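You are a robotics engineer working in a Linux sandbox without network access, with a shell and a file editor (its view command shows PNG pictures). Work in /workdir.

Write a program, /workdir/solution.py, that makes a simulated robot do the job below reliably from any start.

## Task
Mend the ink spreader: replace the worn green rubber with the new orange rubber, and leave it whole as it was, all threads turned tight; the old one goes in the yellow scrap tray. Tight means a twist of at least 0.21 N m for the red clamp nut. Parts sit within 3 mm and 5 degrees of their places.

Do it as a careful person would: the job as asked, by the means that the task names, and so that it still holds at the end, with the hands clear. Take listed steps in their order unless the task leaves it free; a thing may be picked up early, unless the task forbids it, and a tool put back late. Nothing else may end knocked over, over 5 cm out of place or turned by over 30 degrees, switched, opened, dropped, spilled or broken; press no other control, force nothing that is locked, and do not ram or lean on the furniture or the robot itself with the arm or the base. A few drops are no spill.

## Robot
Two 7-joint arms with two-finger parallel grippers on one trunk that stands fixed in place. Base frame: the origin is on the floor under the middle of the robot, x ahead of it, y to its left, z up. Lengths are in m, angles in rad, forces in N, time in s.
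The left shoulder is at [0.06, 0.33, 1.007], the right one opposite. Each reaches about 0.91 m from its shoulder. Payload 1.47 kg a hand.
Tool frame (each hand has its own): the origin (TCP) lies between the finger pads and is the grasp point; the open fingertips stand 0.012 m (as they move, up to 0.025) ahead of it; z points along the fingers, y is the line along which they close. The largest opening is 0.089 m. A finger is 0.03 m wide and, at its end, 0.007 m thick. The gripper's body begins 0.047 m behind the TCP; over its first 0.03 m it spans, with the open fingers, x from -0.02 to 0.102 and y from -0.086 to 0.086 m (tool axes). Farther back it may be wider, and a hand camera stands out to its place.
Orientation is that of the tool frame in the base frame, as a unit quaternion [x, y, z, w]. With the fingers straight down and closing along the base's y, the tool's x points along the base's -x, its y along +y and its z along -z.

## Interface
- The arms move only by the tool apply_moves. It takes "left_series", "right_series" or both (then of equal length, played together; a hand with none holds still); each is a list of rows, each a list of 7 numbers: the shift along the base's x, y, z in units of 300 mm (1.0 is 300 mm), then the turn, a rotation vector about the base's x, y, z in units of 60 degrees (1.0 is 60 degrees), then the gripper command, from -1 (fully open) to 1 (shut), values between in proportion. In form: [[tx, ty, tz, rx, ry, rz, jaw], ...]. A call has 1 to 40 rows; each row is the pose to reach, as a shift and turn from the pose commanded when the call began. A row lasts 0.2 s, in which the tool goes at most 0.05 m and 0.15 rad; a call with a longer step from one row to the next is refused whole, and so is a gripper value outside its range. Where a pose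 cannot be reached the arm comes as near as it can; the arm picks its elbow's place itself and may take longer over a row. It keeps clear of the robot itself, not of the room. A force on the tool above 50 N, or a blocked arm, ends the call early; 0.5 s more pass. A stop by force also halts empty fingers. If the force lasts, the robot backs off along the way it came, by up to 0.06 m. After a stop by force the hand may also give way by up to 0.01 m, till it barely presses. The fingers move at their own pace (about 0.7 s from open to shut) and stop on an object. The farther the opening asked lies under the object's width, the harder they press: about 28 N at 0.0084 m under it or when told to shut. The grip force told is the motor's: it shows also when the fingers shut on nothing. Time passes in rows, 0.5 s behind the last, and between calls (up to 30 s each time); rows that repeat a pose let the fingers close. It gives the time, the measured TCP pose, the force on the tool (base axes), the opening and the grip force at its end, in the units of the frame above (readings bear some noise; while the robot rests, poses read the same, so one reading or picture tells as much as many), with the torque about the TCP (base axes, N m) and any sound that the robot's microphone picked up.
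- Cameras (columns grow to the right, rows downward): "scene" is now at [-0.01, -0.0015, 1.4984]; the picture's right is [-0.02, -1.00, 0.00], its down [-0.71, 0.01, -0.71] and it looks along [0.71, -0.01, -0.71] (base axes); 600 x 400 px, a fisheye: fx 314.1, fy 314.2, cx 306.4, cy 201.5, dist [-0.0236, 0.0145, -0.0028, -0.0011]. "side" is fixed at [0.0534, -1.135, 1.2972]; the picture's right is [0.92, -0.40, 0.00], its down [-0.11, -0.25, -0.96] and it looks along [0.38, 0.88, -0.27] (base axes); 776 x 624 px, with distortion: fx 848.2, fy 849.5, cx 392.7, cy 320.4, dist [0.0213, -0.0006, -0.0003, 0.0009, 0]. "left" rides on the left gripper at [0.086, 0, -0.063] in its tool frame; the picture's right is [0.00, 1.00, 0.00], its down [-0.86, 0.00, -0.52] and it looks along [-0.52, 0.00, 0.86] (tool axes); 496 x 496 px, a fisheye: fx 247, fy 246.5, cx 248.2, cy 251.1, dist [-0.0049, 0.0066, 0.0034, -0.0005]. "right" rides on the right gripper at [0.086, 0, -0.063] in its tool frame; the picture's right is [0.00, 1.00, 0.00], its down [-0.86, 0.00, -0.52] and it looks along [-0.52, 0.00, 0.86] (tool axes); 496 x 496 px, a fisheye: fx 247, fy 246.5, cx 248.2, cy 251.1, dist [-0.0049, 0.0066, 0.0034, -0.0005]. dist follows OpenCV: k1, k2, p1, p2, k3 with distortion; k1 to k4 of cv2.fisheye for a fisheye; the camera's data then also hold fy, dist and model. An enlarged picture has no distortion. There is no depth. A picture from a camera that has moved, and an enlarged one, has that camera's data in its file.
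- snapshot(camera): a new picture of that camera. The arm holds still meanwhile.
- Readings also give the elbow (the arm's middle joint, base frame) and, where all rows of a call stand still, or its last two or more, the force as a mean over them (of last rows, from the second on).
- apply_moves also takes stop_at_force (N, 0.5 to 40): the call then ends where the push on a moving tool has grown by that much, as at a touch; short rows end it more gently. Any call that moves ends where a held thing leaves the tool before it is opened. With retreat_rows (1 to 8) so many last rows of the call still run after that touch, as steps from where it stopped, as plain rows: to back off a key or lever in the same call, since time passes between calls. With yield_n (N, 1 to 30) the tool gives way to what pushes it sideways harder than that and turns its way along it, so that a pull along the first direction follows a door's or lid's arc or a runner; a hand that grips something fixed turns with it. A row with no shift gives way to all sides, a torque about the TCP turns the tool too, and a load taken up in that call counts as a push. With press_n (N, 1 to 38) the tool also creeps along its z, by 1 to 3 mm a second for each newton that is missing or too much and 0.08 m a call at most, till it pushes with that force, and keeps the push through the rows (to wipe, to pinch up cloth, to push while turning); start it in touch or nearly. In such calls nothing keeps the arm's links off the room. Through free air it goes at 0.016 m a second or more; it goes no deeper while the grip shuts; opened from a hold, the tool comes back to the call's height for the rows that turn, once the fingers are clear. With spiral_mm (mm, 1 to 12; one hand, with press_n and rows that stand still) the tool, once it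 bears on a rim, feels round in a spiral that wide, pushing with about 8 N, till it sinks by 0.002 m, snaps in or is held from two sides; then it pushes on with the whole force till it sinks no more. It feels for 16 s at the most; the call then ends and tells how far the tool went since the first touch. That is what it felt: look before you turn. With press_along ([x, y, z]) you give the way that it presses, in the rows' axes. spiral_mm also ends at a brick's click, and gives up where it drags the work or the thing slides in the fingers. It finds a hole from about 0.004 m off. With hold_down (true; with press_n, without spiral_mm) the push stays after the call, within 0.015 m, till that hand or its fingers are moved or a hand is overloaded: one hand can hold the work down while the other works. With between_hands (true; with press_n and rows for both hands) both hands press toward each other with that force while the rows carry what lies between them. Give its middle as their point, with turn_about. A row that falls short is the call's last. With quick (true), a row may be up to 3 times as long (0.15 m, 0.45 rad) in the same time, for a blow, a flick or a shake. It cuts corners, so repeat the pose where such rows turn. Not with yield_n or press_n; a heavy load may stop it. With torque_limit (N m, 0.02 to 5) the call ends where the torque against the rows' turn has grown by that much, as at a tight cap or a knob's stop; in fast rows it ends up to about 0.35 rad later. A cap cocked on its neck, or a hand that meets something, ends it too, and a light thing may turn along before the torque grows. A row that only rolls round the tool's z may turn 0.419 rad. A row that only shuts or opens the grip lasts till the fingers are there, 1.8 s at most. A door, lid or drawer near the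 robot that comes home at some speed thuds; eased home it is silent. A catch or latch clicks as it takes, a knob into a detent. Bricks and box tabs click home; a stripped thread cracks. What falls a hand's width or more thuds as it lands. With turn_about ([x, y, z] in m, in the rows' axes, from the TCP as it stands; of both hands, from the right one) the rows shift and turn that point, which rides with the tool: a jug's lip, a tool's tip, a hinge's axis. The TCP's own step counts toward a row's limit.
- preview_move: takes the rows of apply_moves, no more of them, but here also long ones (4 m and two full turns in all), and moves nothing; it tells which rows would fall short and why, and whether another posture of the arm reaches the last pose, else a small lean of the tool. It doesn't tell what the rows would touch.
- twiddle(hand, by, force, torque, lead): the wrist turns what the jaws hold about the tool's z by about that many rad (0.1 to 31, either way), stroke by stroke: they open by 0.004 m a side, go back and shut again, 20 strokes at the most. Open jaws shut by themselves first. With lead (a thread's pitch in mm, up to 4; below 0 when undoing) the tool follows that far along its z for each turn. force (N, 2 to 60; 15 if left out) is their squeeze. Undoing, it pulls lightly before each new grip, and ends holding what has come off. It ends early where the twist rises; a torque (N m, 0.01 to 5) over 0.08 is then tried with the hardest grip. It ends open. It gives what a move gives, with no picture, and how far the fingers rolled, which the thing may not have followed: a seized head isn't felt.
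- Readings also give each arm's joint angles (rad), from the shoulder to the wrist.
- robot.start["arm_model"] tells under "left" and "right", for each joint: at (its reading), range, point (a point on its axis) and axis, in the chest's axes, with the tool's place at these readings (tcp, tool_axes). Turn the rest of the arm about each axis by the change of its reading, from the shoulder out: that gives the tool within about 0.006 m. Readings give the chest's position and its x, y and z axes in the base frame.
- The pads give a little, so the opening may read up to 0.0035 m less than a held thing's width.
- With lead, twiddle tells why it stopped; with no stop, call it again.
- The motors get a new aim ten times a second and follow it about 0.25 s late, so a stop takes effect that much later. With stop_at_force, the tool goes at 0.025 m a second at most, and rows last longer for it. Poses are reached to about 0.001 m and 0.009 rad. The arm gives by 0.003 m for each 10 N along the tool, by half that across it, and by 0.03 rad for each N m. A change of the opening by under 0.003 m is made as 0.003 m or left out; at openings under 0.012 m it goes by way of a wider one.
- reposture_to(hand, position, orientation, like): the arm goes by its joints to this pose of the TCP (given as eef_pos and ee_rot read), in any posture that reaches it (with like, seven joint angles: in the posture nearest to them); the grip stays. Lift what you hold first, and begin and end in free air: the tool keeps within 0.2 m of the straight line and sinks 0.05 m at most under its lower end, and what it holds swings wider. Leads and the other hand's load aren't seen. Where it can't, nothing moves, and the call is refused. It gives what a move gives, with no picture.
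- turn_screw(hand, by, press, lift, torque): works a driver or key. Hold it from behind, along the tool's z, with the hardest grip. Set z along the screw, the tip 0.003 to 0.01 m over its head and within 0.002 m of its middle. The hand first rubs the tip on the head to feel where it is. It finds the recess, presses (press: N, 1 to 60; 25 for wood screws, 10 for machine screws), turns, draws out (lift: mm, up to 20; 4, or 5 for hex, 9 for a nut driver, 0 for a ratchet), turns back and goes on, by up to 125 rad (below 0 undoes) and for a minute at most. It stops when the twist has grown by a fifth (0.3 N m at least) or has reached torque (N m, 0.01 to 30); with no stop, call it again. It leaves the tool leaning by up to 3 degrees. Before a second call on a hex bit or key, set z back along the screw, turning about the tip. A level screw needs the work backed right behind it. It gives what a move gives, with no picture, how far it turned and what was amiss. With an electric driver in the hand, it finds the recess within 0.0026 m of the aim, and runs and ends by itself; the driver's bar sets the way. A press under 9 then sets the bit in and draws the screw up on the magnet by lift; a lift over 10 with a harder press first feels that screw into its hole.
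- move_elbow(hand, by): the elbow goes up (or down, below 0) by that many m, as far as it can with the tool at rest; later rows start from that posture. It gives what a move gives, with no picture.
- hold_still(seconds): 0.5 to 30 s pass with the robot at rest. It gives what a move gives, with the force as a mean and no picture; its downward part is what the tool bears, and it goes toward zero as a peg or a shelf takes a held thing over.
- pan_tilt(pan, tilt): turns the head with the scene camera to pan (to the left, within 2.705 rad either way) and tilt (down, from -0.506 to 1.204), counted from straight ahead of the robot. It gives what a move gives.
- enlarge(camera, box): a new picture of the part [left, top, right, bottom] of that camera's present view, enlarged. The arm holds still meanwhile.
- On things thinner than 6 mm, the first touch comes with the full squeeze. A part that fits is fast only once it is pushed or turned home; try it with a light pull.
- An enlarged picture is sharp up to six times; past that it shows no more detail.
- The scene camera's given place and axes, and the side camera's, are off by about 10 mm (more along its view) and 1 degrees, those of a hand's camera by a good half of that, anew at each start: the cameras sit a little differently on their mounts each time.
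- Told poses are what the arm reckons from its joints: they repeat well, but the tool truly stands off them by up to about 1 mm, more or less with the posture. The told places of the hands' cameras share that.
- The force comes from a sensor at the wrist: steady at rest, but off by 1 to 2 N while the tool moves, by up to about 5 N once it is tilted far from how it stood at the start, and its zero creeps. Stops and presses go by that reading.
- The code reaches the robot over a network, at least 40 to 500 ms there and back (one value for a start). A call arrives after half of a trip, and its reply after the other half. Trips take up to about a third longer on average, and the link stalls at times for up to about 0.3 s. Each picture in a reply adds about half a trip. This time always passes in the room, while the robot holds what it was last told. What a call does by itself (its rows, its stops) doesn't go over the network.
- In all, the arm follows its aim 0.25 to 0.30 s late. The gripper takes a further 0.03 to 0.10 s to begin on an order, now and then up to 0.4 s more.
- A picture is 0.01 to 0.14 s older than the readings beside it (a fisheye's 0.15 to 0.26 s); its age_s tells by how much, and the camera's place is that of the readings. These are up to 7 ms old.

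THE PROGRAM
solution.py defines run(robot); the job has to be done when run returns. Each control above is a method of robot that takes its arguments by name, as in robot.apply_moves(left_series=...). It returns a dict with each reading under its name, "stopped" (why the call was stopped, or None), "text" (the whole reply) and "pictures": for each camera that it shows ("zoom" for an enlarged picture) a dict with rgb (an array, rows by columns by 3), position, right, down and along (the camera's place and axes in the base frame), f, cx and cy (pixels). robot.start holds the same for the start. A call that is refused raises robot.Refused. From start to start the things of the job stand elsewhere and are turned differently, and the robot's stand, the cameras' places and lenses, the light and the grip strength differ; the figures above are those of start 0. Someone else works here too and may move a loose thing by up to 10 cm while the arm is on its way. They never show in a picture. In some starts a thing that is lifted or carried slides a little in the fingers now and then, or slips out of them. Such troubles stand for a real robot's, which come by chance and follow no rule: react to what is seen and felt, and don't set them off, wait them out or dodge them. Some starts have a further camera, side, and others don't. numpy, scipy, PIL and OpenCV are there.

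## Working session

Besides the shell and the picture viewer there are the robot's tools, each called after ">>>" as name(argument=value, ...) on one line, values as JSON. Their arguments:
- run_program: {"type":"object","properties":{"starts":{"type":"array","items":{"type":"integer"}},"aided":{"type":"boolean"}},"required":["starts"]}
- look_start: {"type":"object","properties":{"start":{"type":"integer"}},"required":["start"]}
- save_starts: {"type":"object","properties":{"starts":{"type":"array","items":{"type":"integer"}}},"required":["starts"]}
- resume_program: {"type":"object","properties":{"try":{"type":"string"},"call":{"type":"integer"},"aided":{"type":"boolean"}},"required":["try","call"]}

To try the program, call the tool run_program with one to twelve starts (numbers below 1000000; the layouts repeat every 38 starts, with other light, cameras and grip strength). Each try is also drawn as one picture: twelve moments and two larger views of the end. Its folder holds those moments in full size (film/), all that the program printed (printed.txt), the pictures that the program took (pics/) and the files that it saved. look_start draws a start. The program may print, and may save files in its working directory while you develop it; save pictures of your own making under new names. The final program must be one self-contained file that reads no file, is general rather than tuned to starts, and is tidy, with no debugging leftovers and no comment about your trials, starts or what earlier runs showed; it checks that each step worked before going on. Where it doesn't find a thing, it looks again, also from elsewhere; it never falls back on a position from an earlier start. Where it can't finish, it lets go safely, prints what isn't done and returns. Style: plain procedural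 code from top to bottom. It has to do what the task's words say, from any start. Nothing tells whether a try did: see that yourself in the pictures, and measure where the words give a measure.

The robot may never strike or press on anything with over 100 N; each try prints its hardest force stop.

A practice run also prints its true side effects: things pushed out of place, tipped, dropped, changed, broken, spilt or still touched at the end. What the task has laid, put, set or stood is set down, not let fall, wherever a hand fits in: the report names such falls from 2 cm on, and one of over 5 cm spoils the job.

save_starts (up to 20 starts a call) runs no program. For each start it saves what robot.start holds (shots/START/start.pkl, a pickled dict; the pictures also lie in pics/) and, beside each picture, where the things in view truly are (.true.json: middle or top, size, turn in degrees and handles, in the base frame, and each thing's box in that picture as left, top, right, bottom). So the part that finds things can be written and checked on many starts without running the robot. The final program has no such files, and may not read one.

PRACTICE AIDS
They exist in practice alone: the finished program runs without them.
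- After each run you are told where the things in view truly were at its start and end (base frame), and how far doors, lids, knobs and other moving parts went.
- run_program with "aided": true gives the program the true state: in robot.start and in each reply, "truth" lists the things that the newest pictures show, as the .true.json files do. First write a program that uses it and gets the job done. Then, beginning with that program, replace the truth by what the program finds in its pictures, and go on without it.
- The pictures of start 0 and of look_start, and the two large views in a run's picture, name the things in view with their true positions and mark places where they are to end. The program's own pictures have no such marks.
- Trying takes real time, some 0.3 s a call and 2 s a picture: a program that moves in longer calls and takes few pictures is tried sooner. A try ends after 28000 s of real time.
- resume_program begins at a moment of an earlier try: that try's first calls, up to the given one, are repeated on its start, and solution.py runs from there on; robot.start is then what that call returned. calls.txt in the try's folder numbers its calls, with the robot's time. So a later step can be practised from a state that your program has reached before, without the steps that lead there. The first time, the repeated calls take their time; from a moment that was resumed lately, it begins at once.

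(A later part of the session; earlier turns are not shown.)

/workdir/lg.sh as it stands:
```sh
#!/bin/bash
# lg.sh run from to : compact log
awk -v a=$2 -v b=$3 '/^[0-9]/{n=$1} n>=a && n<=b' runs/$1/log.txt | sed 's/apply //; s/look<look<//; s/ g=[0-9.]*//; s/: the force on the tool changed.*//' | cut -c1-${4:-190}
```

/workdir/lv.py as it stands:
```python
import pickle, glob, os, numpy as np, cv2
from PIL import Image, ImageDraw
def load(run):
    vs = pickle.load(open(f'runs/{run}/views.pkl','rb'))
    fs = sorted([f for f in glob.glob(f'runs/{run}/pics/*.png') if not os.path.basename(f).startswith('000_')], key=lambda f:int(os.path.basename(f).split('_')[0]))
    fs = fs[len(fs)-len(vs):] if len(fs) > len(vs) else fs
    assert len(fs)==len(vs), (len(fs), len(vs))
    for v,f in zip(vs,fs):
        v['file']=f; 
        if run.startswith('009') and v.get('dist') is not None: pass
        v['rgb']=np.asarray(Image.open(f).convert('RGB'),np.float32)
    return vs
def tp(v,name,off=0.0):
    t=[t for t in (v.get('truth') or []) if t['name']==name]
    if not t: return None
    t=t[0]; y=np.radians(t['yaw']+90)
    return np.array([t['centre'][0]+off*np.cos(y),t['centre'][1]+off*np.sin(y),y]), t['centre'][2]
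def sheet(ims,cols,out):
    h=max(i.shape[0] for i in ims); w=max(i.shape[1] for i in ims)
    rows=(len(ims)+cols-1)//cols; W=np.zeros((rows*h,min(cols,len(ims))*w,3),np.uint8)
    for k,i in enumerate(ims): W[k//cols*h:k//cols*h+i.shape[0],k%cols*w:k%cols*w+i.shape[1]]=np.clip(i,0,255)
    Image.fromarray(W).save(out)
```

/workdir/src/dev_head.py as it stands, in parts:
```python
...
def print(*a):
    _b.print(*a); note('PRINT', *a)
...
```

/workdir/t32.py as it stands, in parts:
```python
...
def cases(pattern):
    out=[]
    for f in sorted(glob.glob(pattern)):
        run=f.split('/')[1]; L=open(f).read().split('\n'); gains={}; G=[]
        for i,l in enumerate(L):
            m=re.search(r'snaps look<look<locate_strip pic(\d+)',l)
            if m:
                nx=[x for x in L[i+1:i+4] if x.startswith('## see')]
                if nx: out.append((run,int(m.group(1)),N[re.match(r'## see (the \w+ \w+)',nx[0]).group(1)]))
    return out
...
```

```bash
cd /workdir; for r in 819 825; do echo == $r; n=$(grep -n 'FUZZ drop the worn' runs/033_start$r/log.txt | cut -d: -f1); tail -n +$n runs/033_start$r/log.txt | grep -E '^##|truth:|pic[0-9]|take_hold<grip|draw_aside|need_in' | grep -v 'travel<\|hold_ rest\|release\|## tray' | sed -E 's/apply //; s/ pit=[-0-9.]+//; s/ T=.* w=/ w=/; s/ g=.*//; s/look<look<//' | cut -c1-150 | head -44; done
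```

```text
== 819
## FUZZ drop the worn rubber 0.0295
## PRINT Trouble: the worn rubber slipped from the fingers.
247 snaps locate_tray pic43
      truth: old [0.578, -0.083, 0.882] -90/79
249 snaps locate_strip pic44
## on edge 0.8064 [ 0.5818 -0.0842  0.0101  0.906  -0.0001 -0.    ] [0.9861 0.8889    nan 1.    ]
251 draw_aside<locate_strip<grip_strip r t=460.8 p=[0.5826, -0.0847, 0.9311] yaw=-89.8 F=[-0.1, 0.6, 0.7] w=0.0
252 draw_aside<locate_strip<grip_strip r t=464.8 p=[0.5495, -0.0848, 0.9266] yaw=-89.8 F=[-0.5, 0.4, 0.9] w=0.0
257 snaps locate_strip pic45
      truth: old [0.546, -0.083, 0.854] -90/180
## see the worn rubber 0.6829 [ 0.5391 -0.0866  3.1455  0.8668 -0.0024  0.0001] [0.8889 0.9444 0.4722 1.     0.5    0.2083]
## see the worn rubber 0.8046 [ 0.5378 -0.0835  3.1377  0.8589 -0.0019  0.0001] [0.6667 0.0972 0.8889 0.9722 0.75   0.25  ]
## see the worn rubber 0.6508 [ 0.539  -0.087   3.1436  0.8665 -0.0131  0.    ] [0.9306 0.9306 0.6389 1.     0.5417 0.125 ]
260 snaps locate_strip pic46
## see the worn rubber 0.7165 [ 0.5375 -0.0816  3.1465  0.864   0.0001  0.    ] [0.9444 0.9306 1.     0.6389 0.3333 0.375 ]
## see the worn rubber 0.7177 [ 0.5375 -0.0816  3.1467  0.8638  0.0001  0.    ] [0.9444 0.9444 1.     0.75   0.375  0.4167]
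263 take_hold<grip_strip<take_strip r t=497.2 p=[0.5475, -0.0138, 0.9073] yaw=90.2 F=[-1.2, 0.3, 1.7] w=0.0616
264 take_hold<grip_strip<take_strip r t=498.4 p=[0.5473, -0.0136, 0.907] yaw=90.2 F=[-1.0, 0.5, 1.5] w=0.0616
## blocked the worn rubber -0.0680
269 snaps locate_strip pic47
## see the worn rubber 0.7537 [ 0.5367 -0.0837  3.1464  0.8582  0.0004  0.0001] [0.25   0.7917 1.     0.75   0.9583 0.6667]
## see the worn rubber 0.7655 [ 0.5367 -0.0837  3.1465  0.8582  0.0003  0.0001] [0.25   0.7778 1.     0.7778 0.9583 0.7083]
## see the worn rubber 0.8225 [ 0.5367 -0.0837  3.1465  0.8582  0.0003  0.0001] [0.2639 0.8333 1.     0.8333 0.9583 0.75  ]
## see the worn rubber 0.7271 [ 0.5329 -0.1052  3.1428  0.8914  0.0036 -0.1051] [0.8333 0.9306    nan 0.5278 0.5417 0.4167]
271 snaps locate_strip pic48
## see the worn rubber 0.5654 [ 0.5319 -0.1092  3.1376  0.8882  0.0004  0.    ] [0.4583 0.75   0.5    0.75   0.5417 0.4583]
## see the worn rubber 0.5664 [ 0.5499 -0.1093 -0.0045  0.8884 -0.0007  0.    ] [0.75   0.2639 0.7222 0.5278 0.4583 0.25  ]
## see the worn rubber 0.8412 [ 0.5391 -0.0738  3.0849  0.8639  0.3637  0.1915] [0.9861 0.3472 0.9167 0.6389 0.375  0.7917]
## see the worn rubber 0.6723 [ 0.5367 -0.0965  3.1465  0.874  -0.0087  0.    ] [0.75   0.9444 0.3611 0.7778 0.25   0.3333]
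## see the worn rubber 0.5830 [ 0.5332 -0.1026  3.1303  0.889   0.073  -0.    ] [0.9028 0.5139 0.4444 0.8056 0.5    0.375 ]
## on edge 0.5052 [ 0.5471 -0.0737  0.0618  0.9054 -0.0009  0.    ] [0.4028 0.4167 0.8333 1.    ]
274 snaps survey pic49
## see the worn rubber 0.6309 [ 0.5346 -0.0818  3.1359  0.8627  0.047  -0.    ] [0.5972 0.8333 0.75   0.7778 0.375  0.375 ]
## see the worn rubber 0.6316 [ 0.5356 -0.0825  3.1428  0.8586  0.0124 -0.1009] [0.7083 0.6944 0.75   0.6667 0.6667 0.375 ]
## see the worn rubber 0.8630 [ 0.5359 -0.0825  3.1402  0.8581  0.0087 -0.0933] [0.7778 0.5694 0.8333 0.75   0.6667 0.375 ]
## see the worn rubber 0.7308 [ 0.5319 -0.0822  3.1443  0.874  -0.     -0.    ] [0.9722 0.9028 0.9167 0.3611 0.5833 0.75  ]
## see the worn rubber 0.6441 [ 0.5351 -0.0826  3.145   0.8598  0.0112  0.    ] [0.5    0.8194 0.8333 0.6389 0.75   0.5   ]
277 snaps locate_strip pic50
## see the worn rubber 0.6558 [ 0.537  -0.0939  3.149   0.8745 -0.0007  0.    ] [0.4306 0.9444 0.5    0.7778 0.2083 0.3333]
## see the worn rubber 0.6564 [ 0.5369 -0.0942  3.1481  0.8744 -0.0065  0.    ] [0.5833 0.9306 0.5    0.6944 0.1667 0.375 ]
## see the worn rubber 0.8362 [ 0.5369 -0.0823  3.147   0.8586  0.0003  0.    ] [0.1111 0.8472 1.     0.8889 0.875  0.75  ]
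## see the worn rubber 0.6563 [ 0.5369 -0.0945  3.148   0.8743 -0.0101  0.    ] [0.6389 0.9444 0.4167 0.7222 0.1667 0.125 ]
## see the worn rubber 0.5618 [ 0.5495 -0.1022  0.0016  0.8971  0.0029  0.1363] [0.9583 0.8333 0.5278    nan 0.3333 0.4167]
280 snaps locate_strip pic51
== 825
## FUZZ drop the worn rubber 0.0813
## PRINT Trouble: the worn rubber slipped from the fingers.
267 snaps locate_tray pic50
      truth: old [0.602, -0.02, 0.874] -87/90
269 snaps locate_strip pic51
## on edge 0.7509 [ 0.6031 -0.01    0.0551  0.906  -0.0001 -0.    ] [0.9722 0.875     nan 1.    ]
271 draw_aside<locate_strip<grip_strip r t=484.3 p=[0.603, -0.0102, 0.9223] yaw=-88.2 F=[0.2, 0.9, 0.2] w=0.0
272 draw_aside<locate_strip<grip_strip r t=488.2 p=[0.5701, -0.0118, 0.9168] yaw=-88.4 F=[-0.4, -0.2, 0.1] w=0.0
277 snaps locate_strip pic52
      truth: old [0.573, -0.021, 0.854] -87/180
## see the worn rubber 0.6390 [ 0.5636 -0.0221  3.1978  0.8589  0.0016  0.    ] [0.7917 0.9583 0.7778 1.     0.8333 1.    ]
280 snaps locate_strip pic53
## see the worn rubber 0.8406 [ 0.5642 -0.021   3.1979  0.8589 -0.0004  0.    ] [0.8472 0.9861 1.     0.7778 1.     0.9167]
283 take_hold<grip_strip<take_strip r t=505.8 p=[0.5695, 0.0481, 0.8744] yaw=93.3 F=[0.0, 0.6, -0.6] w=0.0624
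284 set_jaws<take_hold<grip_strip r t=507.5 p=[0.5703, 0.0479, 0.8753] yaw=93.3 F=[-0.5, -0.1, 1.7] w=0.0464
285 snaps grip_shift pic54
      truth: old [0.573, -0.021, 0.855] -87/180
## grip [ 0.6856 -0.3721 -3.5674  0.1195 -1.4715  0.0427] [0.625  0.7778    nan 0.9722    nan 1.    ]
290 snaps grip_shift pic55
      truth: old [0.573, -0.021, 0.898] -87/180
## grip [ 0.506  -0.8443 -2.4868  0.3032  1.4074  0.012 ] [0.5833 0.7778    nan 0.9444    nan 1.    ]
294 snaps grip_shift pic56
      truth: old [0.668, -0.286, 0.9] 90/180
## grip [-0.6966 -0.0513 -0.0753 -0.7029  2.1397 -0.0771] [0.6111 0.7222    nan 0.9444    nan 0.8333]
## touch -0.0001
301 snaps locate_strip pic57
      truth: old [0.667, -0.286, 0.858] 90/180; tray [0.668, -0.285, 0.862] -90/0
## see the worn rubber 0.8235 [ 0.6759 -0.2854  0.0015  0.8624 -0.0001  0.    ] [0.8472 1.     1.     0.9444 1.     0.875 ]
303 snaps locate_tray pic58
## in tray [0.0251 0.1106 0.    ] [ 0.6759 -0.2854  0.0015  0.8624 -0.0001  0.    ]
## STEP put the new rubber on 303 535.0000
306 snaps survey pic59
## stock [ 0.664   0.271  -0.0873  0.875   0.      0.    ] 0.8900
308 snaps locate_holder pic60
## holder [0.6273 0.0034 0.0349] 0.8581 [0.6275 0.004  0.0243] [1.     0.9861 1.     1.     0.2917 0.375 ]
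310 snaps locate_strip pic61
## see the new rubber 0.8916 [ 0.664   0.2721 -0.0793  0.875   0.      0.    ] [1.     1.     0.9167 1.     1.     1.    ]
313 take_hold<grip_strip<take_strip l t=555.3 p=[0.6606, 0.3401, 0.8904] yaw=85.2 F=[0.2, 0.1, -0.4] w=0.0624
314 set_jaws<take_hold<grip_strip l t=557.0 p=[0.6607, 0.3402, 0.8907] yaw=85.5 F=[0.3, 0.1, -0.3] w=0.046
315 snaps grip_shift pic62
      truth: new [0.656, 0.272, 0.87] -94/0; board [0.656, 0.272, 0.858] -94/0
## grip [-1.1088  0.1893  0.1922  0.8581  0.8504  0.0831] [0.7222 0.6806 0.9722    nan 1.        nan]
## PRINT Trouble: the new rubber slipped from the fingers.
324 snaps locate_holder pic63
```

```bash
cd /workdir; r=825; n=$(grep -n 'FUZZ drop the new' runs/033_start$r/log.txt | cut -d: -f1); tail -n +$n runs/033_start$r/log.txt | grep -v 'hold_ rest\|release\|## tray' | sed -E 's/apply //; s/ pit=[-0-9.]+//; s/ T=.* w=/ w=/; s/ g=[0-9.]* q=[^]]*\]//; s/look<look<//' | cut -c1-200 | head -64; python3 - <<'E'
from lv import *
a=load('033_start819'); b=load('033_start828'); c=load('033_start832'); d=load('033_start831')
def after(vs,who,k):
    return [v for v in vs if who in v['who'] and v['hand']=='right' and any(t['name']=='worn green rubber' and (t['tilt']>3) for t in v['truth'] or [])][k]
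sheet([a[45]['rgb'],a[47]['rgb'],a[49]['rgb'],after(b,'locate_strip',0)['rgb'],after(c,'locate_strip',0)['rgb'],after(d,'locate_strip',0)['rgb']],3,'viz/e.png')
for vs in (b,c,d): print([t for t in after(vs,'locate_strip',0)['truth'] if t['name']=='worn green rubber'])
E
```

```text
[{'name': 'worn green rubber', 'centre': [0.476, -0.035, 0.872], 'size': [0.22, 0.048, 0.009], 'yaw': -79.0, 'tilt': 54, 'foot_top_z': [0.85, 0.894]}]
[{'name': 'worn green rubber', 'centre': [0.511, -0.039, 0.872], 'size': [0.22, 0.048, 0.009], 'yaw': -49.0, 'tilt': 53, 'foot_top_z': [0.85, 0.894]}]
[{'name': 'worn green rubber', 'centre': [0.479, 0.084, 0.882], 'size': [0.22, 0.048, 0.009], 'yaw': -92.0, 'tilt': 75, 'foot_top_z': [0.858, 0.907]}]tail: invalid number of lines: ‘+’
```

View /workdir/viz/e.png

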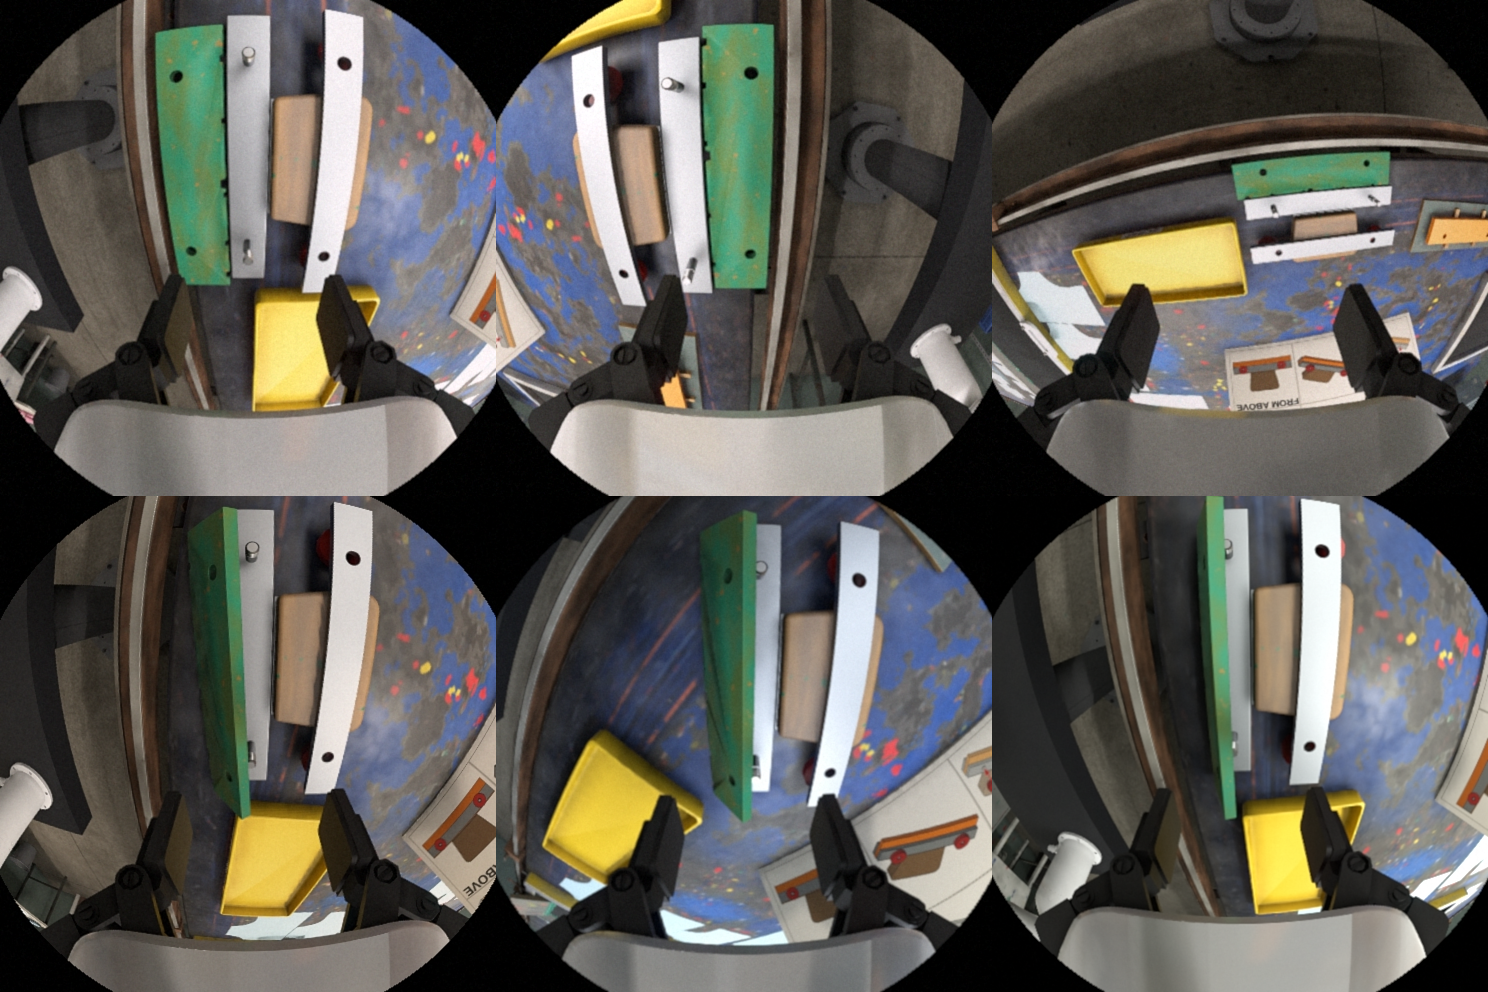

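```bash
cd /workdir; ./lg.sh 033_start825 315 365 260 | grep -v 'hold_ rest\|release\|## tray' | sed -E 's/apply //; s/ pit=[-0-9.]+//; s/ q=[^]]*\]//; s/look<look<//' | cut -c1-200
```

```text
315 snaps grip_shift pic62
      truth: new [0.656, 0.272, 0.87] -94/0; board [0.656, 0.272, 0.858] -94/0
## grip [-1.1088  0.1893  0.1922  0.8581  0.8504  0.0831] [0.7222 0.6806 0.9722    nan 1.        nan]
316 take_strip<put_strip_on l t=558.5 p=[0.66, 0.3404, 0.8967] yaw=85.5 F=[0.3, -0.2, -2.2] T=[0.1, 0.05, -0.02] w=0.046
318 take_strip<put_strip_on l t=561.8 p=[0.661, 0.3407, 0.9191] yaw=85.5 F=[0.3, -0.1, -0.8] T=[0.01, 0.05, -0.02] w=0.0057 !! stopped in row 6 (left hand): the held thing left the tool; the commanded
## PRINT Trouble: the new rubber slipped from the fingers.
321 travel<stand_by l t=565.3 p=[0.661, 0.3408, 0.9459] yaw=85.5 F=[0.6, -0.2, -0.6] T=[0.02, 0.1, -0.02] w=0.0221
322 travel<stand_by l t=567.6 p=[0.4396, 0.3699, 1.0301] yaw=-179.7 F=[0.1, 0.0, -0.6] T=[0.0, 0.02, -0.02] w=0.0221
323 travel<locate_holder<put_strip_on l t=570.5 p=[0.6263, 0.0437, 0.9749] yaw=91.6 F=[0.3, -0.4, -0.9] T=[0.06, 0.04, -0.02] w=0.0651
324 snaps locate_holder pic63
      truth: new [0.656, 0.275, 0.87] -94/0
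## holder [0.6275 0.004  0.0349] 0.8573 [0.6275 0.0037 0.0257] [1.     0.9861 1.     1.     0.25   0.375 ]
325 travel<locate_strip<grip_strip l t=575.0 p=[0.6672, 0.3125, 0.9806] yaw=85.8 F=[0.5, 0.1, -0.3] T=[-0.01, 0.08, -0.02] w=0.0651
326 snaps locate_strip pic64
## see the new rubber 0.8990 [ 0.6645  0.2743 -0.0815  0.875   0.0007 -0.    ] [1. 1. 1. 1. 1. 1.]
327 travel<take_hold<grip_strip l t=577.1 p=[0.6606, 0.3426, 0.9203] yaw=85.2 F=[0.7, 0.1, -0.8] T=[-0.02, 0.11, -0.02] w=0.0624
329 take_hold<grip_strip<take_strip l t=580.4 p=[0.661, 0.3423, 0.8903] yaw=85.2 F=[0.1, -0.5, -0.2] T=[0.07, 0.02, -0.01] w=0.0624
330 set_jaws<take_hold<grip_strip l t=582.1 p=[0.6609, 0.3423, 0.8905] yaw=85.2 F=[-0.1, 0.0, -0.2] T=[0.01, 0.02, -0.02] w=0.0464
331 snaps grip_shift pic65
## grip [-0.1066 -0.1956 -0.4714  0.1073  2.8683  0.0746] [0.7361 0.6806 1.        nan 1.        nan]
332 take_strip<put_strip_on l t=583.5 p=[0.6605, 0.3425, 0.8969] yaw=85.2 F=[0.4, 0.1, -1.5] T=[0.05, 0.06, -0.02] w=0.0464
334 take_strip<put_strip_on l t=586.6 p=[0.6608, 0.3431, 0.9197] yaw=85.2 F=[0.4, 0.0, -1.7] T=[0.07, 0.06, -0.02] w=0.0464
336 snaps grip_shift pic66
      truth: new [0.656, 0.275, 0.899] -94/0
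## grip [-0.3381  0.2577 -0.5306 -0.1314  3.5248  0.0761] [0.7361 0.7083 1.        nan 1.        nan]
337 carry_strip<take_strip<put_strip_on l t=589.4 p=[0.6607, 0.3431, 0.9194] yaw=85.2 F=[0.2, -0.1, -1.8] T=[0.08, 0.03, -0.02] w=0.0464
338 carry_strip<locate_studs<lay_on_studs l t=592.5 p=[0.575, 0.0699, 0.919] yaw=91.1 F=[0.5, -0.1, -1.7] T=[0.08, 0.08, -0.02] w=0.0464
339 snaps locate_studs pic67
      truth: holder [0.662, -0.094, 0.868] -14/0; new [0.577, 0.002, 0.895] -89/3; bar [0.668, -0.07, 0.876] -17/0; nut [0.724, -0.113, 0.856] -58/0; old [0.671, -0.313, 0.858] 88/180; tray [0.672, -0
340 enlar see_stud pic68
## stud [-2.1  1.6  0. ] 0.1307
## PRINT Trouble: a stud is not to be seen.
341 let_go l t=594.0 p=[0.575, 0.0704, 0.922] yaw=91.2 F=[0.3, -0.5, -1.8] T=[0.14, 0.06, -0.02] w=0.0464
342 let_go l t=597.2 p=[0.6614, 0.3394, 0.9219] yaw=85.2 F=[0.3, -0.5, -1.3] T=[0.14, 0.04, -0.02] w=0.0464
343 lower_to_touch<let_go l t=600.0 p=[0.6611, 0.3391, 0.8973] yaw=85.2 F=[0.3, -0.2, -0.7] T=[-0.08, 0.03, 0.03] w=0.046 !! stopped in row 11 (left hand)
344 lower_to_touch<let_go l t=601.3 p=[0.6611, 0.3393, 0.8969] yaw=85.1 F=[0.4, -0.2, -0.9] T=[-0.05, 0.07, -0.04] w=0.046 !! stopped in row 3 (left hand)
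## touch 0.0065
347 travel<stand_by l t=604.4 p=[0.6611, 0.3389, 0.9452] yaw=85.1 F=[0.5, -0.2, -0.5] T=[0.03, 0.09, -0.02] w=0.0619
348 travel<stand_by l t=606.7 p=[0.4399, 0.3699, 1.03] yaw=-179.5 F=[0.6, 0.0, -0.2] T=[0.0, 0.1, -0.02] w=0.0619
349 travel<locate_holder<put_strip_on l t=609.6 p=[0.6268, 0.0434, 0.9747] yaw=92.1 F=[0.4, 0.0, -0.8] T=[-0.01, 0.07, -0.02] w=0.0649
350 snaps locate_holder pic69
      truth: new [0.656, 0.272, 0.87] -95/0
## holder [ 0.659  -0.0713  1.2915] 0.6001 [ 0.6565 -0.0701  1.2812] [1.     1.     1.     0.1389 0.4167 0.25  ]
351 travel<locate_holder<put_strip_on l t=613.8 p=[0.6179, -0.0591, 0.9754] yaw=163.6 F=[0.5, -0.4, -0.6] T=[0.05, 0.08, -0.02] w=0.0649
352 snaps locate_holder pic70
## holder [ 0.652  -0.1301  1.2915] 0.8336 [ 0.6525 -0.1298  1.3136] [0.9167 0.6667 1.     1.     0.7917 0.375 ]
353 travel<locate_holder<put_strip_on l t=617.2 p=[0.5892, -0.0991, 0.9752] yaw=165.6 F=[0.4, -0.2, -0.5] T=[0.02, 0.07, -0.02] w=0.0649
354 snaps locate_holder pic71
## holder [ 0.6525 -0.1298  1.3265] 0.7693 [ 0.6541 -0.1301  1.3119] [0.9444 0.9028 1.        nan 0.3333 0.7083]
355 travel<locate_strip<grip_strip l t=622.4 p=[0.6674, 0.3103, 0.9806] yaw=85.5 F=[0.4, 0.0, -0.9] T=[0.0, 0.08, -0.01] w=0.0649
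356 snaps locate_strip pic72
## see the new rubber 0.8923 [ 0.6644  0.2711 -0.089   0.8749  0.0001 -0.0001] [1. 1. 1. 1. 1. 1.]
357 travel<take_hold<grip_strip l t=624.4 p=[0.6611, 0.3394, 0.9205] yaw=85.2 F=[0.3, -0.3, -0.1] T=[0.02, 0.05, -0.02] w=0.0619
359 take_hold<grip_strip<take_strip l t=627.7 p=[0.6615, 0.3391, 0.8902] yaw=85.2 F=[0.1, -0.5, -0.6] T=[0.06, 0.02, -0.01] w=0.0619
360 set_jaws<take_hold<grip_strip l t=629.6 p=[0.6615, 0.3391, 0.8906] yaw=85.2 F=[0.4, -0.1, -0.4] T=[0.02, 0.09, -0.02] w=0.0464
361 snaps grip_shift pic73
      truth: new [0.656, 0.272, 0.871] -95/0
## grip [ 0.1711 -0.1639 -0.2664  0.3127  3.3298  0.0721] [0.7361 0.6944 0.9444    nan 1.        nan]
362 take_strip<put_strip_on l t=631.0 p=[0.6617, 0.3394, 0.8975] yaw=85.2 F=[0.2, 0.0, -1.5] T=[0.06, 0.03, -0.02] w=0.0464
364 take_strip<put_strip_on l t=634.1 p=[0.6616, 0.3398, 0.9194] yaw=85.2 F=[0.4, 0.1, -1.8] T=[0.06, 0.07, -0.03] w=0.0464
```

```bash
cd /workdir; python3 - <<'E'
import re,glob,numpy as np
for f in sorted(glob.glob('runs/0[123][0-9]_*/log.txt')):
    if f<'runs/013': continue
    L=open(f).read().split('\n'); step=''; out=[]
    for i,l in enumerate(L):
        if l.startswith('## STEP'): step=l[8:24]
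        if 'held thing left' in l: out.append((step,'REAL SLIP', l.split()[0], l.split()[2][:30]))
        if l.startswith('## grip'):
            v=np.array(re.search(r'\[([^\]]*)\]',l).group(1).split(),float)
            if len(v)>=5 and (abs(v[4])>20 or abs(v[3])>2.5 or abs(v[0])>2.5 or abs(v[2])>15):
                prev=[x for x in L[:i] if x[:1].isdigit()][-2].split()[2][:28]
                out.append((step,np.round(v[:5]).astype(int).tolist(),prev))
    if out and (any(o[1]=='REAL SLIP' for o in out) or not any('FUZZ' in l for l in L)): print(f.split('/')[1],*out,sep='\n    ')
E
```

```text
013_start5
    ('', [-1, 1, 0, 2, -22], 'carry_strip')
    ('', [-1, 0, 0, 2, -23], 'carry_strip')
    ('', [-1, 0, -1, 1, -21], 'carry_strip<lay_on_studs')
    ('', [-1, 0, 3, 2, -21], 'rest_force<lay_on_studs<_run')
014_start38
    ('put the worn rub', 'REAL SLIP', '204', 'take_strip<scrap_old_rubber')
018_start72
    ('put the clamp ba', [4, -1, 5, -4, 6], 'rest<pull<take_strip')
    ('put the clamp ba', [-3, 0, 11, 3, -13], 'set_jaws<take_hold<take_stri')
019_start776
    ('take the clamp b', [3, 0, -4, 3, -4], 'set_jaws<take_hold<take_stri')
019_start794
    ('put the clamp ba', [-1, 0, 10, -1, 41], 'rest<pull<take_strip')
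020_start761
    ('take the clamp b', [1, -2, 17, 1, -5], 'rest<pull<take_strip')
    ('take the clamp b', [-3, 0, 3, -3, 5], 'set_jaws<take_hold<take_stri')
    ('take the clamp b', [-4, 0, 5, -3, -1], 'rest<pull<take_strip')
020_start763
    ('take the clamp b', [3, 0, -2, 2, -4], 'set_jaws<take_hold<take_stri')
    ('take the clamp b', [2, -1, 4, 0, -46], 'rest<pull<take_strip')
020_start764
    ('put the new rubb', [1, 0, -2, -1, 59], 'carry_strip<lay_on_studs<put')
020_start773
    ('take the clamp b', [2, 0, -2, 3, 0], 'set_jaws<take_hold<take_stri')
020_start779
    ('put the worn rub', [0, 0, -1, -3, -36], 'carry_strip<set_strip_down<s')
020_start789
    ('take the clamp b', [3, 0, -3, 3, -5], 'set_jaws<take_hold<take_stri')
020_start792
    ('put the worn rub', [2, 0, -2, -3, -57], 'carry_strip<set_strip_down<s')
    ('put the clamp ba', [-1, 0, -1, 1, 49], 'carry_strip<lay_on_studs<put')
022_start761
    ('take the clamp b', [3, -1, 7, 3, -7], 'set_jaws<take_hold<take_stri')
022_start762
    ('put the worn rub', [0, 0, -3, -1, -70], 'carry_strip<set_strip_down<s')
022_start765
    ('put the worn rub', [0, 0, -6, -1, -35], 'carry_strip<set_strip_down<s')
022_start766
    ('take the clamp b', [3, 0, -1, 2, -15], 'set_jaws<take_hold<take_stri')
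    ('put the clamp ba', [1, 0, -2, -2, 22], 'carry_strip<lay_on_studs<put')
022_start769
    ('take the clamp b', 'REAL SLIP', '181', 'take_strip<take_bar_off')
    ('take the clamp b', 'REAL SLIP', '199', 'carry_strip<set_strip_down<tak')
022_start772
    ('put the worn rub', [-1, 0, 2, -1, -33], 'carry_strip<set_strip_down<s')
022_start775
    ('put the worn rub', [1, 0, 4, 0, -81], 'carry_strip<set_strip_down<s')
022_start777
    ('put the worn rub', [-1, 0, 1, -1, -77], 'carry_strip<set_strip_down<s')
022_start782
    ('take the clamp b', [3, 0, 0, 2, 2], 'set_jaws<take_hold<take_stri')
    ('put the new rubb', [0, 0, 4, 0, 69], 'carry_strip<lay_on_studs<put')
024_start771
    ('take the clamp b', [3, 0, 1, 2, -6], 'set_jaws<take_hold<take_stri')
024_start783
    ('take the clamp b', [3, 0, 1, 3, -8], 'set_jaws<take_hold<take_stri')
    ('put the new rubb', [-1, 0, -1, -1, 70], 'carry_strip<lay_on_studs<put')
024_start785
    ('take the clamp b', [3, 0, -7, 3, 2], 'set_jaws<take_hold<take_stri')
    ('take the clamp b', 'REAL SLIP', '184', 'carry_strip<set_strip_down<tak')
024_start787
    ('take the clamp b', [3, 0, 0, 3, -7], 'set_jaws<take_hold<take_stri')
024_start788
    ('take the clamp b', [4, 0, -3, 3, -6], 'set_jaws<take_hold<take_stri')
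024_start796
    ('put the clamp ba', 'REAL SLIP', '269', 'take_strip<put_strip_on')
025_start785
    ('take the clamp b', [3, 0, -6, 2, 2], 'set_jaws<take_hold<grip_stri')
    ('take the clamp b', 'REAL SLIP', '17', 'carry_strip<set_strip_down<tak')
    ('put the worn rub', 'REAL SLIP', '70', 'carry_strip<set_strip_down<scr')
    ('put the worn rub', [3, 0, 0, 1, -62], 'carry_strip<set_strip_down<s')
    ('put the clamp ba', [1, 1, 2, -1, 26], 'carry_strip<lay_on_studs<put')
030_start803
    ('put the new rubb', [9, 0, 6, -7, 20], 'set_jaws<take_hold<grip_stri')
031_start805
    ('put the new rubb', [0, 1, 22, -2, 102], 'set_jaws<take_hold<grip_stri')
    ('put the clamp ba', [1, -1, 0, -1, -26], 'rest<pull<take_strip')
    ('put the clamp ba', [6, 0, 4, -5, -38], 'carry_strip<lay_on_studs<put')
032_start812
    ('take the clamp b', [3, 0, -2, 2, -4], 'set_jaws<take_hold<grip_stri')
    ('take the clamp b', 'REAL SLIP', '198', 'take_strip<move_strip<take_bar')
    ('take the clamp b', [3, 0, -2, 2, 1], 'set_jaws<take_hold<grip_stri')
033_start816
    ('take the clamp b', [3, 0, -5, 2, 1], 'set_jaws<take_hold<grip_stri')
    ('put the worn rub', 'REAL SLIP', '204', 'take_strip<move_strip<scrap_ol')
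    ('put the worn rub', [1, 0, 0, -1, -70], 'carry_strip<move_strip<scrap')
    ('put the new rubb', [-1, 0, 0, 0, 71], 'carry_strip<lay_on_studs<put')
    ('put the clamp ba', [-3, 0, 1, 4, -8], 'rest<pull<take_strip')
033_start825
    ('take the clamp b', [3, 0, 0, 3, -8], 'set_jaws<take_hold<grip_stri')
    ('put the worn rub', [3, 0, -2, 2, -4], 'set_jaws<take_hold<grip_stri')
    ('put the new rubb', 'REAL SLIP', '318', 'take_strip<put_strip_on')
    ('put the new rubb', [0, -3, -21, 1, 0], 'rest<pull<take_strip')
    ('put the new rubb', 'REAL SLIP', '367', 'lower_to_touch<let_go')
    ('put the new rubb', 'REAL SLIP', '412', 'carry_strip<locate_studs<lay_o')
033_start828
    ('take the clamp b', 'REAL SLIP', '181', 'take_strip<move_strip<take_bar')
033_start831
    ('put the worn rub', 'REAL SLIP', '208', 'carry_strip<move_strip<scrap_o')
    ('put the worn rub', [5, 0, 18, -1, -79], 'set_jaws<take_hold<grip_stri')
    ('put the worn rub', [5, -1, 13, -4, -57], 'rest<pull<take_strip')
```

```bash
cd /workdir; for r in 819 831; do echo == $r; n=$(grep -n 'PRINT Trouble: the worn rubber slipped' runs/033_start$r/log.txt | head -1| cut -d: -f1); tail -n +$n runs/033_start$r/log.txt | grep -E '^## (bl|PR|on)|truth:|take_hold<grip|draw_aside|need_in' | grep -v 'travel<\|hold_ rest\|release\|## tray' | sed -E 's/apply //; s/ pit=[-0-9.]+//; s/ T=.* w=/ w=/; s/ g=.*//; s/look<look<//; s/<grip_strip.*_strip//' | cut -c1-150 | head -52; done
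```

```text
== 819
## PRINT Trouble: the worn rubber slipped from the fingers.
      truth: old [0.578, -0.083, 0.882] -90/79
## on edge 0.8064 [ 0.5818 -0.0842  0.0101  0.906  -0.0001 -0.    ] [0.9861 0.8889    nan 1.    ]
251 draw_aside<locate_strip<grip_strip r t=460.8 p=[0.5826, -0.0847, 0.9311] yaw=-89.8 F=[-0.1, 0.6, 0.7] w=0.0
252 draw_aside<locate_strip<grip_strip r t=464.8 p=[0.5495, -0.0848, 0.9266] yaw=-89.8 F=[-0.5, 0.4, 0.9] w=0.0
      truth: old [0.546, -0.083, 0.854] -90/180
263 take_hold r t=497.2 p=[0.5475, -0.0138, 0.9073] yaw=90.2 F=[-1.2, 0.3, 1.7] w=0.0616
264 take_hold r t=498.4 p=[0.5473, -0.0136, 0.907] yaw=90.2 F=[-1.0, 0.5, 1.5] w=0.0616
## blocked the worn rubber -0.0680
## on edge 0.5052 [ 0.5471 -0.0737  0.0618  0.9054 -0.0009  0.    ] [0.4028 0.4167 0.8333 1.    ]
286 take_hold r t=617.8 p=[0.547, -0.0426, 0.8802] yaw=90.0 F=[0.0, 0.5, 1.0] w=0.0624
287 set_jaws<take_hold<grip_strip r t=619.9 p=[0.5487, -0.0424, 0.883] yaw=90.2 F=[-1.7, 1.3, 3.4] w=0.0
## blocked the worn rubber -0.0350
      truth: old [0.538, -0.084, 0.854] -90/180
295 take_hold r t=644.8 p=[0.5375, 0.0135, 0.878] yaw=90.2 F=[-0.6, 0.9, 1.6] w=0.062
296 take_hold r t=646.1 p=[0.5382, 0.0134, 0.8782] yaw=90.0 F=[-0.5, 0.6, 1.7] w=0.062
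## blocked the worn rubber -0.0960
304 take_hold r t=657.9 p=[0.5376, -0.1777, 0.8782] yaw=89.7 F=[-0.7, 0.6, 1.9] w=0.062
305 take_hold r t=659.0 p=[0.5378, -0.1777, 0.8782] yaw=89.7 F=[-0.5, 0.6, 1.4] w=0.062
## blocked the worn rubber 0.0960
313 draw_aside r t=675.0 p=[0.537, -0.0817, 0.8835] yaw=-90.2 F=[-0.1, 0.6, 1.2] w=0.0
314 draw_aside r t=679.0 p=[0.5048, -0.0821, 0.8816] yaw=-90.2 F=[0.7, 0.6, 1.7] w=0.0
## PRINT Trouble: the fingers did not get round the worn rubber.
      truth: old [0.544, -0.084, 0.854] -90/180
326 take_hold r t=701.7 p=[0.5429, -0.0126, 0.8959] yaw=90.6 F=[0.0, 0.6, 0.1] w=0.0624
327 take_hold r t=702.9 p=[0.5428, -0.0124, 0.8957] yaw=90.6 F=[0.0, 0.6, 0.3] w=0.0624
## blocked the worn rubber -0.0680
      truth: holder [0.627, -0.074, 0.868] -93/0; bar [0.651, -0.075, 0.876] -92/0
335 take_hold r t=729.5 p=[0.5445, -0.045, 0.8779] yaw=90.6 F=[-0.7, 0.3, 2.2] w=0.0624
336 take_hold r t=730.7 p=[0.5438, -0.0455, 0.8782] yaw=90.6 F=[-0.5, 0.5, 1.0] w=0.0624
## blocked the worn rubber -0.0350
344 take_hold r t=741.9 p=[0.5432, 0.0157, 0.8782] yaw=90.6 F=[-0.3, 0.4, 1.5] w=0.0616
345 take_hold r t=743.2 p=[0.5434, 0.016, 0.8782] yaw=90.5 F=[-0.7, -0.3, 2.1] w=0.0616
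## blocked the worn rubber -0.0960
353 take_hold r t=754.8 p=[0.5448, -0.1768, 0.8782] yaw=90.5 F=[-0.8, 0.1, 2.3] w=0.0616
354 take_hold r t=756.0 p=[0.5449, -0.1767, 0.8781] yaw=90.4 F=[-0.6, 0.5, 1.6] w=0.0616
## blocked the worn rubber 0.0960
362 draw_aside r t=771.7 p=[0.5433, -0.0805, 0.8835] yaw=-89.5 F=[-0.4, 0.5, 1.2] w=0.0
363 draw_aside r t=775.7 p=[0.5112, -0.0804, 0.8815] yaw=-89.6 F=[1.2, 0.0, 3.6] w=0.0
## PRINT Trouble: the fingers did not get round the worn rubber.
      truth: old [0.54, -0.084, 0.854] -89/180
375 take_hold r t=808.1 p=[0.5383, -0.0195, 0.8829] yaw=90.5 F=[-0.1, 0.8, 0.5] w=0.0624
376 set_jaws<take_hold<grip_strip r t=810.4 p=[0.5384, -0.0182, 0.8834] yaw=90.3 F=[0.0, 0.5, 0.5] w=0.0
## blocked the worn rubber -0.0680
384 take_hold r t=833.5 p=[0.5385, -0.0521, 0.8834] yaw=90.4 F=[0.0, 0.5, 0.7] w=0.0624
385 set_jaws<take_hold<grip_strip r t=834.9 p=[0.5384, -0.052, 0.8839] yaw=90.4 F=[0.0, 0.6, 0.7] w=0.0
## blocked the worn rubber -0.0350
      truth: old [0.541, -0.084, 0.854] -89/180
393 take_hold r t=859.6 p=[0.5385, 0.0155, 0.8773] yaw=90.8 F=[-0.4, 0.6, 1.1] w=0.0624
394 take_hold r t=860.9 p=[0.5387, 0.0155, 0.8773] yaw=90.8 F=[-0.3, 0.7, 0.9] w=0.0624
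## blocked the worn rubber -0.0960
402 take_hold r t=873.1 p=[0.5425, -0.1764, 0.8781] yaw=90.8 F=[-0.7, 0.1, 2.4] w=0.0624
== 831
## PRINT Trouble: the worn rubber slipped from the fingers.
      truth: holder [0.526, 0.094, 0.868] -93/0; bar [0.55, 0.094, 0.876] -92/0; old [0.479, 0.084, 0.882] -92/75
## on edge 0.7830 [ 0.4847  0.0825 -0.0312  0.906  -0.0002  0.    ] [1.     0.8889    nan 1.    ]
218 draw_aside<locate_strip<grip_strip r t=382.9 p=[0.4838, 0.0823, 0.93] yaw=-93.2 F=[-0.7, -0.1, 0.5] w=0.0
219 draw_aside<locate_strip<grip_strip r t=386.8 p=[0.4534, 0.0834, 0.9274] yaw=-93.2 F=[-1.0, -2.3, 2.5] w=0.0
      truth: holder [0.526, 0.095, 0.868] -93/0; bar [0.55, 0.094, 0.876] -93/0; old [0.441, 0.086, 0.854] -91/180
230 take_hold r t=415.0 p=[0.4416, 0.1547, 0.8784] yaw=89.4 F=[-0.5, -0.3, 1.2] w=0.0617
231 take_hold r t=416.2 p=[0.4418, 0.1548, 0.8784] yaw=89.4 F=[-0.4, -0.1, 1.4] w=0.0617
## blocked the worn rubber -0.0680
239 take_hold r t=441.9 p=[0.4412, 0.1224, 0.8786] yaw=89.4 F=[-0.1, 0.1, 1.1] w=0.062
240 take_hold r t=443.1 p=[0.4411, 0.1225, 0.8784] yaw=89.4 F=[-0.1, 0.2, 1.0] w=0.062
## blocked the worn rubber -0.0350
248 take_hold r t=453.8 p=[0.4422, 0.1831, 0.8786] yaw=89.2 F=[-0.5, 0.0, 1.3] w=0.062
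249 take_hold r t=455.3 p=[0.4421, 0.1832, 0.8784] yaw=89.2 F=[-0.5, 0.3, 1.2] w=0.062
## blocked the worn rubber -0.0960
257 take_hold r t=466.8 p=[0.4396, -0.0086, 0.8781] yaw=89.2 F=[-0.4, 0.4, 0.8] w=0.062
258 take_hold r t=468.0 p=[0.4394, -0.0087, 0.8784] yaw=89.2 F=[0.0, 0.5, 0.6] w=0.062
## blocked the worn rubber 0.0960
266 draw_aside r t=483.5 p=[0.4401, 0.0866, 0.8832] yaw=-93.4 F=[0.2, -0.1, 0.4] w=0.0
267 draw_aside r t=487.4 p=[0.4091, 0.0888, 0.8827] yaw=-93.5 F=[1.8, 0.0, 0.9] w=0.0
## PRINT Trouble: the fingers did not get round the worn rubber.
      truth: old [0.439, 0.087, 0.854] -90/180
281 take_hold r t=510.1 p=[0.4379, 0.156, 0.8775] yaw=90.6 F=[-0.8, -0.4, 0.5] w=0.062
282 take_hold r t=511.3 p=[0.438, 0.156, 0.8776] yaw=90.6 F=[-0.2, -0.3, 0.4] w=0.062
## blocked the worn rubber -0.0680
290 take_hold r t=521.9 p=[0.4377, 0.123, 0.8781] yaw=90.6 F=[-0.9, -0.3, 0.9] w=0.062
291 take_hold r t=523.2 p=[0.4385, 0.1231, 0.878] yaw=90.5 F=[-1.2, 0.0, 0.9] w=0.062
## blocked the worn rubber -0.0350
299 take_hold r t=533.8 p=[0.4376, 0.1837, 0.8776] yaw=90.5 F=[-0.2, -0.3, 0.9] w=0.062
300 take_hold r t=535.0 p=[0.4376, 0.1836, 0.8776] yaw=90.5 F=[-0.2, -0.1, 0.8] w=0.062
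## blocked the worn rubber -0.0960
308 take_hold r t=549.3 p=[0.4395, -0.008, 0.8785] yaw=90.5 F=[0.5, -0.1, 0.9] w=0.0624
309 take_hold r t=550.6 p=[0.4396, -0.008, 0.8783] yaw=90.4 F=[0.3, 0.0, 1.1] w=0.0624
## blocked the worn rubber 0.0960
317 draw_aside r t=565.5 p=[0.438, 0.088, 0.8833] yaw=-93.1 F=[0.2, -0.2, 0.8] w=0.0
318 draw_aside r t=569.4 p=[0.4058, 0.0903, 0.8815] yaw=-93.0 F=[1.9, -0.5, 2.8] w=0.0
## PRINT Trouble: the fingers did not get round the worn rubber.
      truth: old [0.442, 0.087, 0.854] -91/180
330 take_hold r t=589.1 p=[0.443, 0.1556, 0.8785] yaw=89.4 F=[-0.4, 0.1, 1.2] w=0.062
331 take_hold r t=590.4 p=[0.4426, 0.1555, 0.8782] yaw=89.2 F=[0.5, 0.5, 0.8] w=0.062
## blocked the worn rubber -0.0680
      truth: holder [0.527, 0.095, 0.868] -93/0
339 take_hold r t=601.2 p=[0.4415, 0.1229, 0.8785] yaw=89.2 F=[-0.6, -0.4, 1.6] w=0.062
340 take_hold r t=602.4 p=[0.4424, 0.123, 0.8783] yaw=89.2 F=[-0.8, -0.4, 1.2] w=0.062
## blocked the worn rubber -0.0350
348 take_hold r t=612.5 p=[0.4426, 0.1831, 0.8784] yaw=89.2 F=[-0.1, -0.2, 0.8] w=0.062
349 take_hold r t=613.7 p=[0.4432, 0.1831, 0.8785] yaw=89.1 F=[-0.3, 0.1, 1.0] w=0.062
## blocked the worn rubber -0.0960
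357 take_hold r t=624.9 p=[0.4407, -0.0084, 0.8784] yaw=89.1 F=[-0.1, -0.1, 0.4] w=0.062
358 take_hold r t=626.1 p=[0.441, -0.0083, 0.8784] yaw=89.1 F=[0.0, 0.1, 1.1] w=0.062
## blocked the worn rubber 0.0960
366 draw_aside r t=640.8 p=[0.4414, 0.087, 0.8831] yaw=-93.4 F=[0.2, -0.1, 0.4] w=0.0
```

```bash
cd /workdir; cat > t34.py <<'E'
# collect hover views of strips with truth
from lv import *
import re
out=[]
N={'old':'worn green rubber','new':'new orange rubber','bar':'clamp bar'}
for f in sorted(glob.glob('runs/0[23][0-9]_*/views.pkl')):
    run=f.split('/')[1]
    if run<'024': continue
    try: vs=load(run)
    except Exception as e: print(run,e); continue
    L=open(f'runs/{run}/log.txt').read().split('\n'); step=''; stepof={}; 
    for l in L:
        if l.startswith('## STEP'): step=l
        m=re.search(r' pic(\d+)$',l)
        if m: stepof[int(m.group(1))]=step
    seen={}; holder=None; last={}
    for i,v in enumerate(vs):
        for t in v.get('truth') or []: last[t['name']]=t
        if 'locate_strip' not in v['who'] or 'survey' in v['who'] or 'place' not in v: continue
        s=stepof.get(i,''); k='old' if 'worn' in s else 'new' if 'new rubber' in s else 'bar' if 'bar' in s else None
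        if k is None or N[k] not in last or 'spreader holder' not in last: continue
        t=last[N[k]]; key=(k,tuple(np.round(t['centre'],2)),round(t['tilt']/5))
        seen[key]=seen.get(key,0)+1
        if seen[key]>2: continue
        h=last['spreader holder']; y=np.radians(h['yaw']+90)
        holder=np.array([h['centre'][0]-0.036*np.cos(y),h['centre'][1]-0.036*np.sin(y),y])
        w={a:b for a,b in v.items() if a not in('rgb','truth')}
        out.append(dict(run=run,i=i,k=k,t=t,holder=holder,view=w))
pickle.dump(out,open('hover.pkl','wb'))
import collections
print(collections.Counter((o['k'],min(o['t']['tilt'],180-o['t']['tilt'])//10*10) for o in out))
E
python3 t34.py; nproc; grep -h 'on edge' runs/033_start8{28,32,27}/log.txt | head -12
```

```text
Counter({('bar', 0): 141, ('old', 0): 131, ('new', 0): 87, ('new', 10): 8, ('old', 10): 7, ('bar', 90): 5, ('new', 20): 5, ('old', 70): 5, ('old', 90): 4, ('old', 50): 4, ('new', 40): 2, ('new', 50): 2, ('bar', 10): 2, ('old', 60): 2})
2
## on edge 0.5995 [ 0.4925 -0.0382  0.1905  0.9067 -0.0012  0.    ] [0.6389 0.2083 0.3333 0.3889]
## on edge 0.6326 [ 0.4874 -0.0222  0.1895  0.906   0.      0.    ] [0.4583 0.1111    nan 0.3056]
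## on edge 0.6436 [0.4764 0.0379 0.1915 0.906  0.     0.    ] [0.6667 0.0139    nan 0.6667]
## on edge 0.6443 [ 0.4865 -0.0187  0.1869  0.906   0.     -0.    ] [0.3889 0.1944    nan 0.    ]
## on edge 0.6239 [ 0.4749  0.0471  0.191   0.906   0.     -0.    ] [0.6528 0.0556    nan 0.3889]
## on edge 0.6341 [ 0.4867 -0.0189  0.1881  0.906  -0.     -0.    ] [0.4306 0.1389    nan 0.8333]
## on edge 0.6247 [ 0.4873 -0.0225  0.1884  0.906   0.0001  0.    ] [0.4722 0.2083    nan 0.6667]
## on edge 0.6373 [ 0.4876 -0.0221  0.1892  0.906   0.0001 -0.    ] [0.75   0.1944    nan 0.0556]
## on edge 0.6416 [ 0.4875 -0.0232  0.1891  0.906   0.     -0.    ] [0.5139 0.125     nan 0.3889]
## on edge 0.6161 [0.4744 0.0493 0.191  0.906  0.     0.    ] [0.5972 0.0972    nan 0.6667]
## on edge 0.6438 [ 0.4766  0.0369  0.191   0.906   0.     -0.    ] [0.6667 0.0278    nan 0.1667]
## on edge 0.6403 [ 0.4873 -0.0234  0.1858  0.906   0.0001  0.    ] [0.5139 0.2083    nan 0.5556]
```

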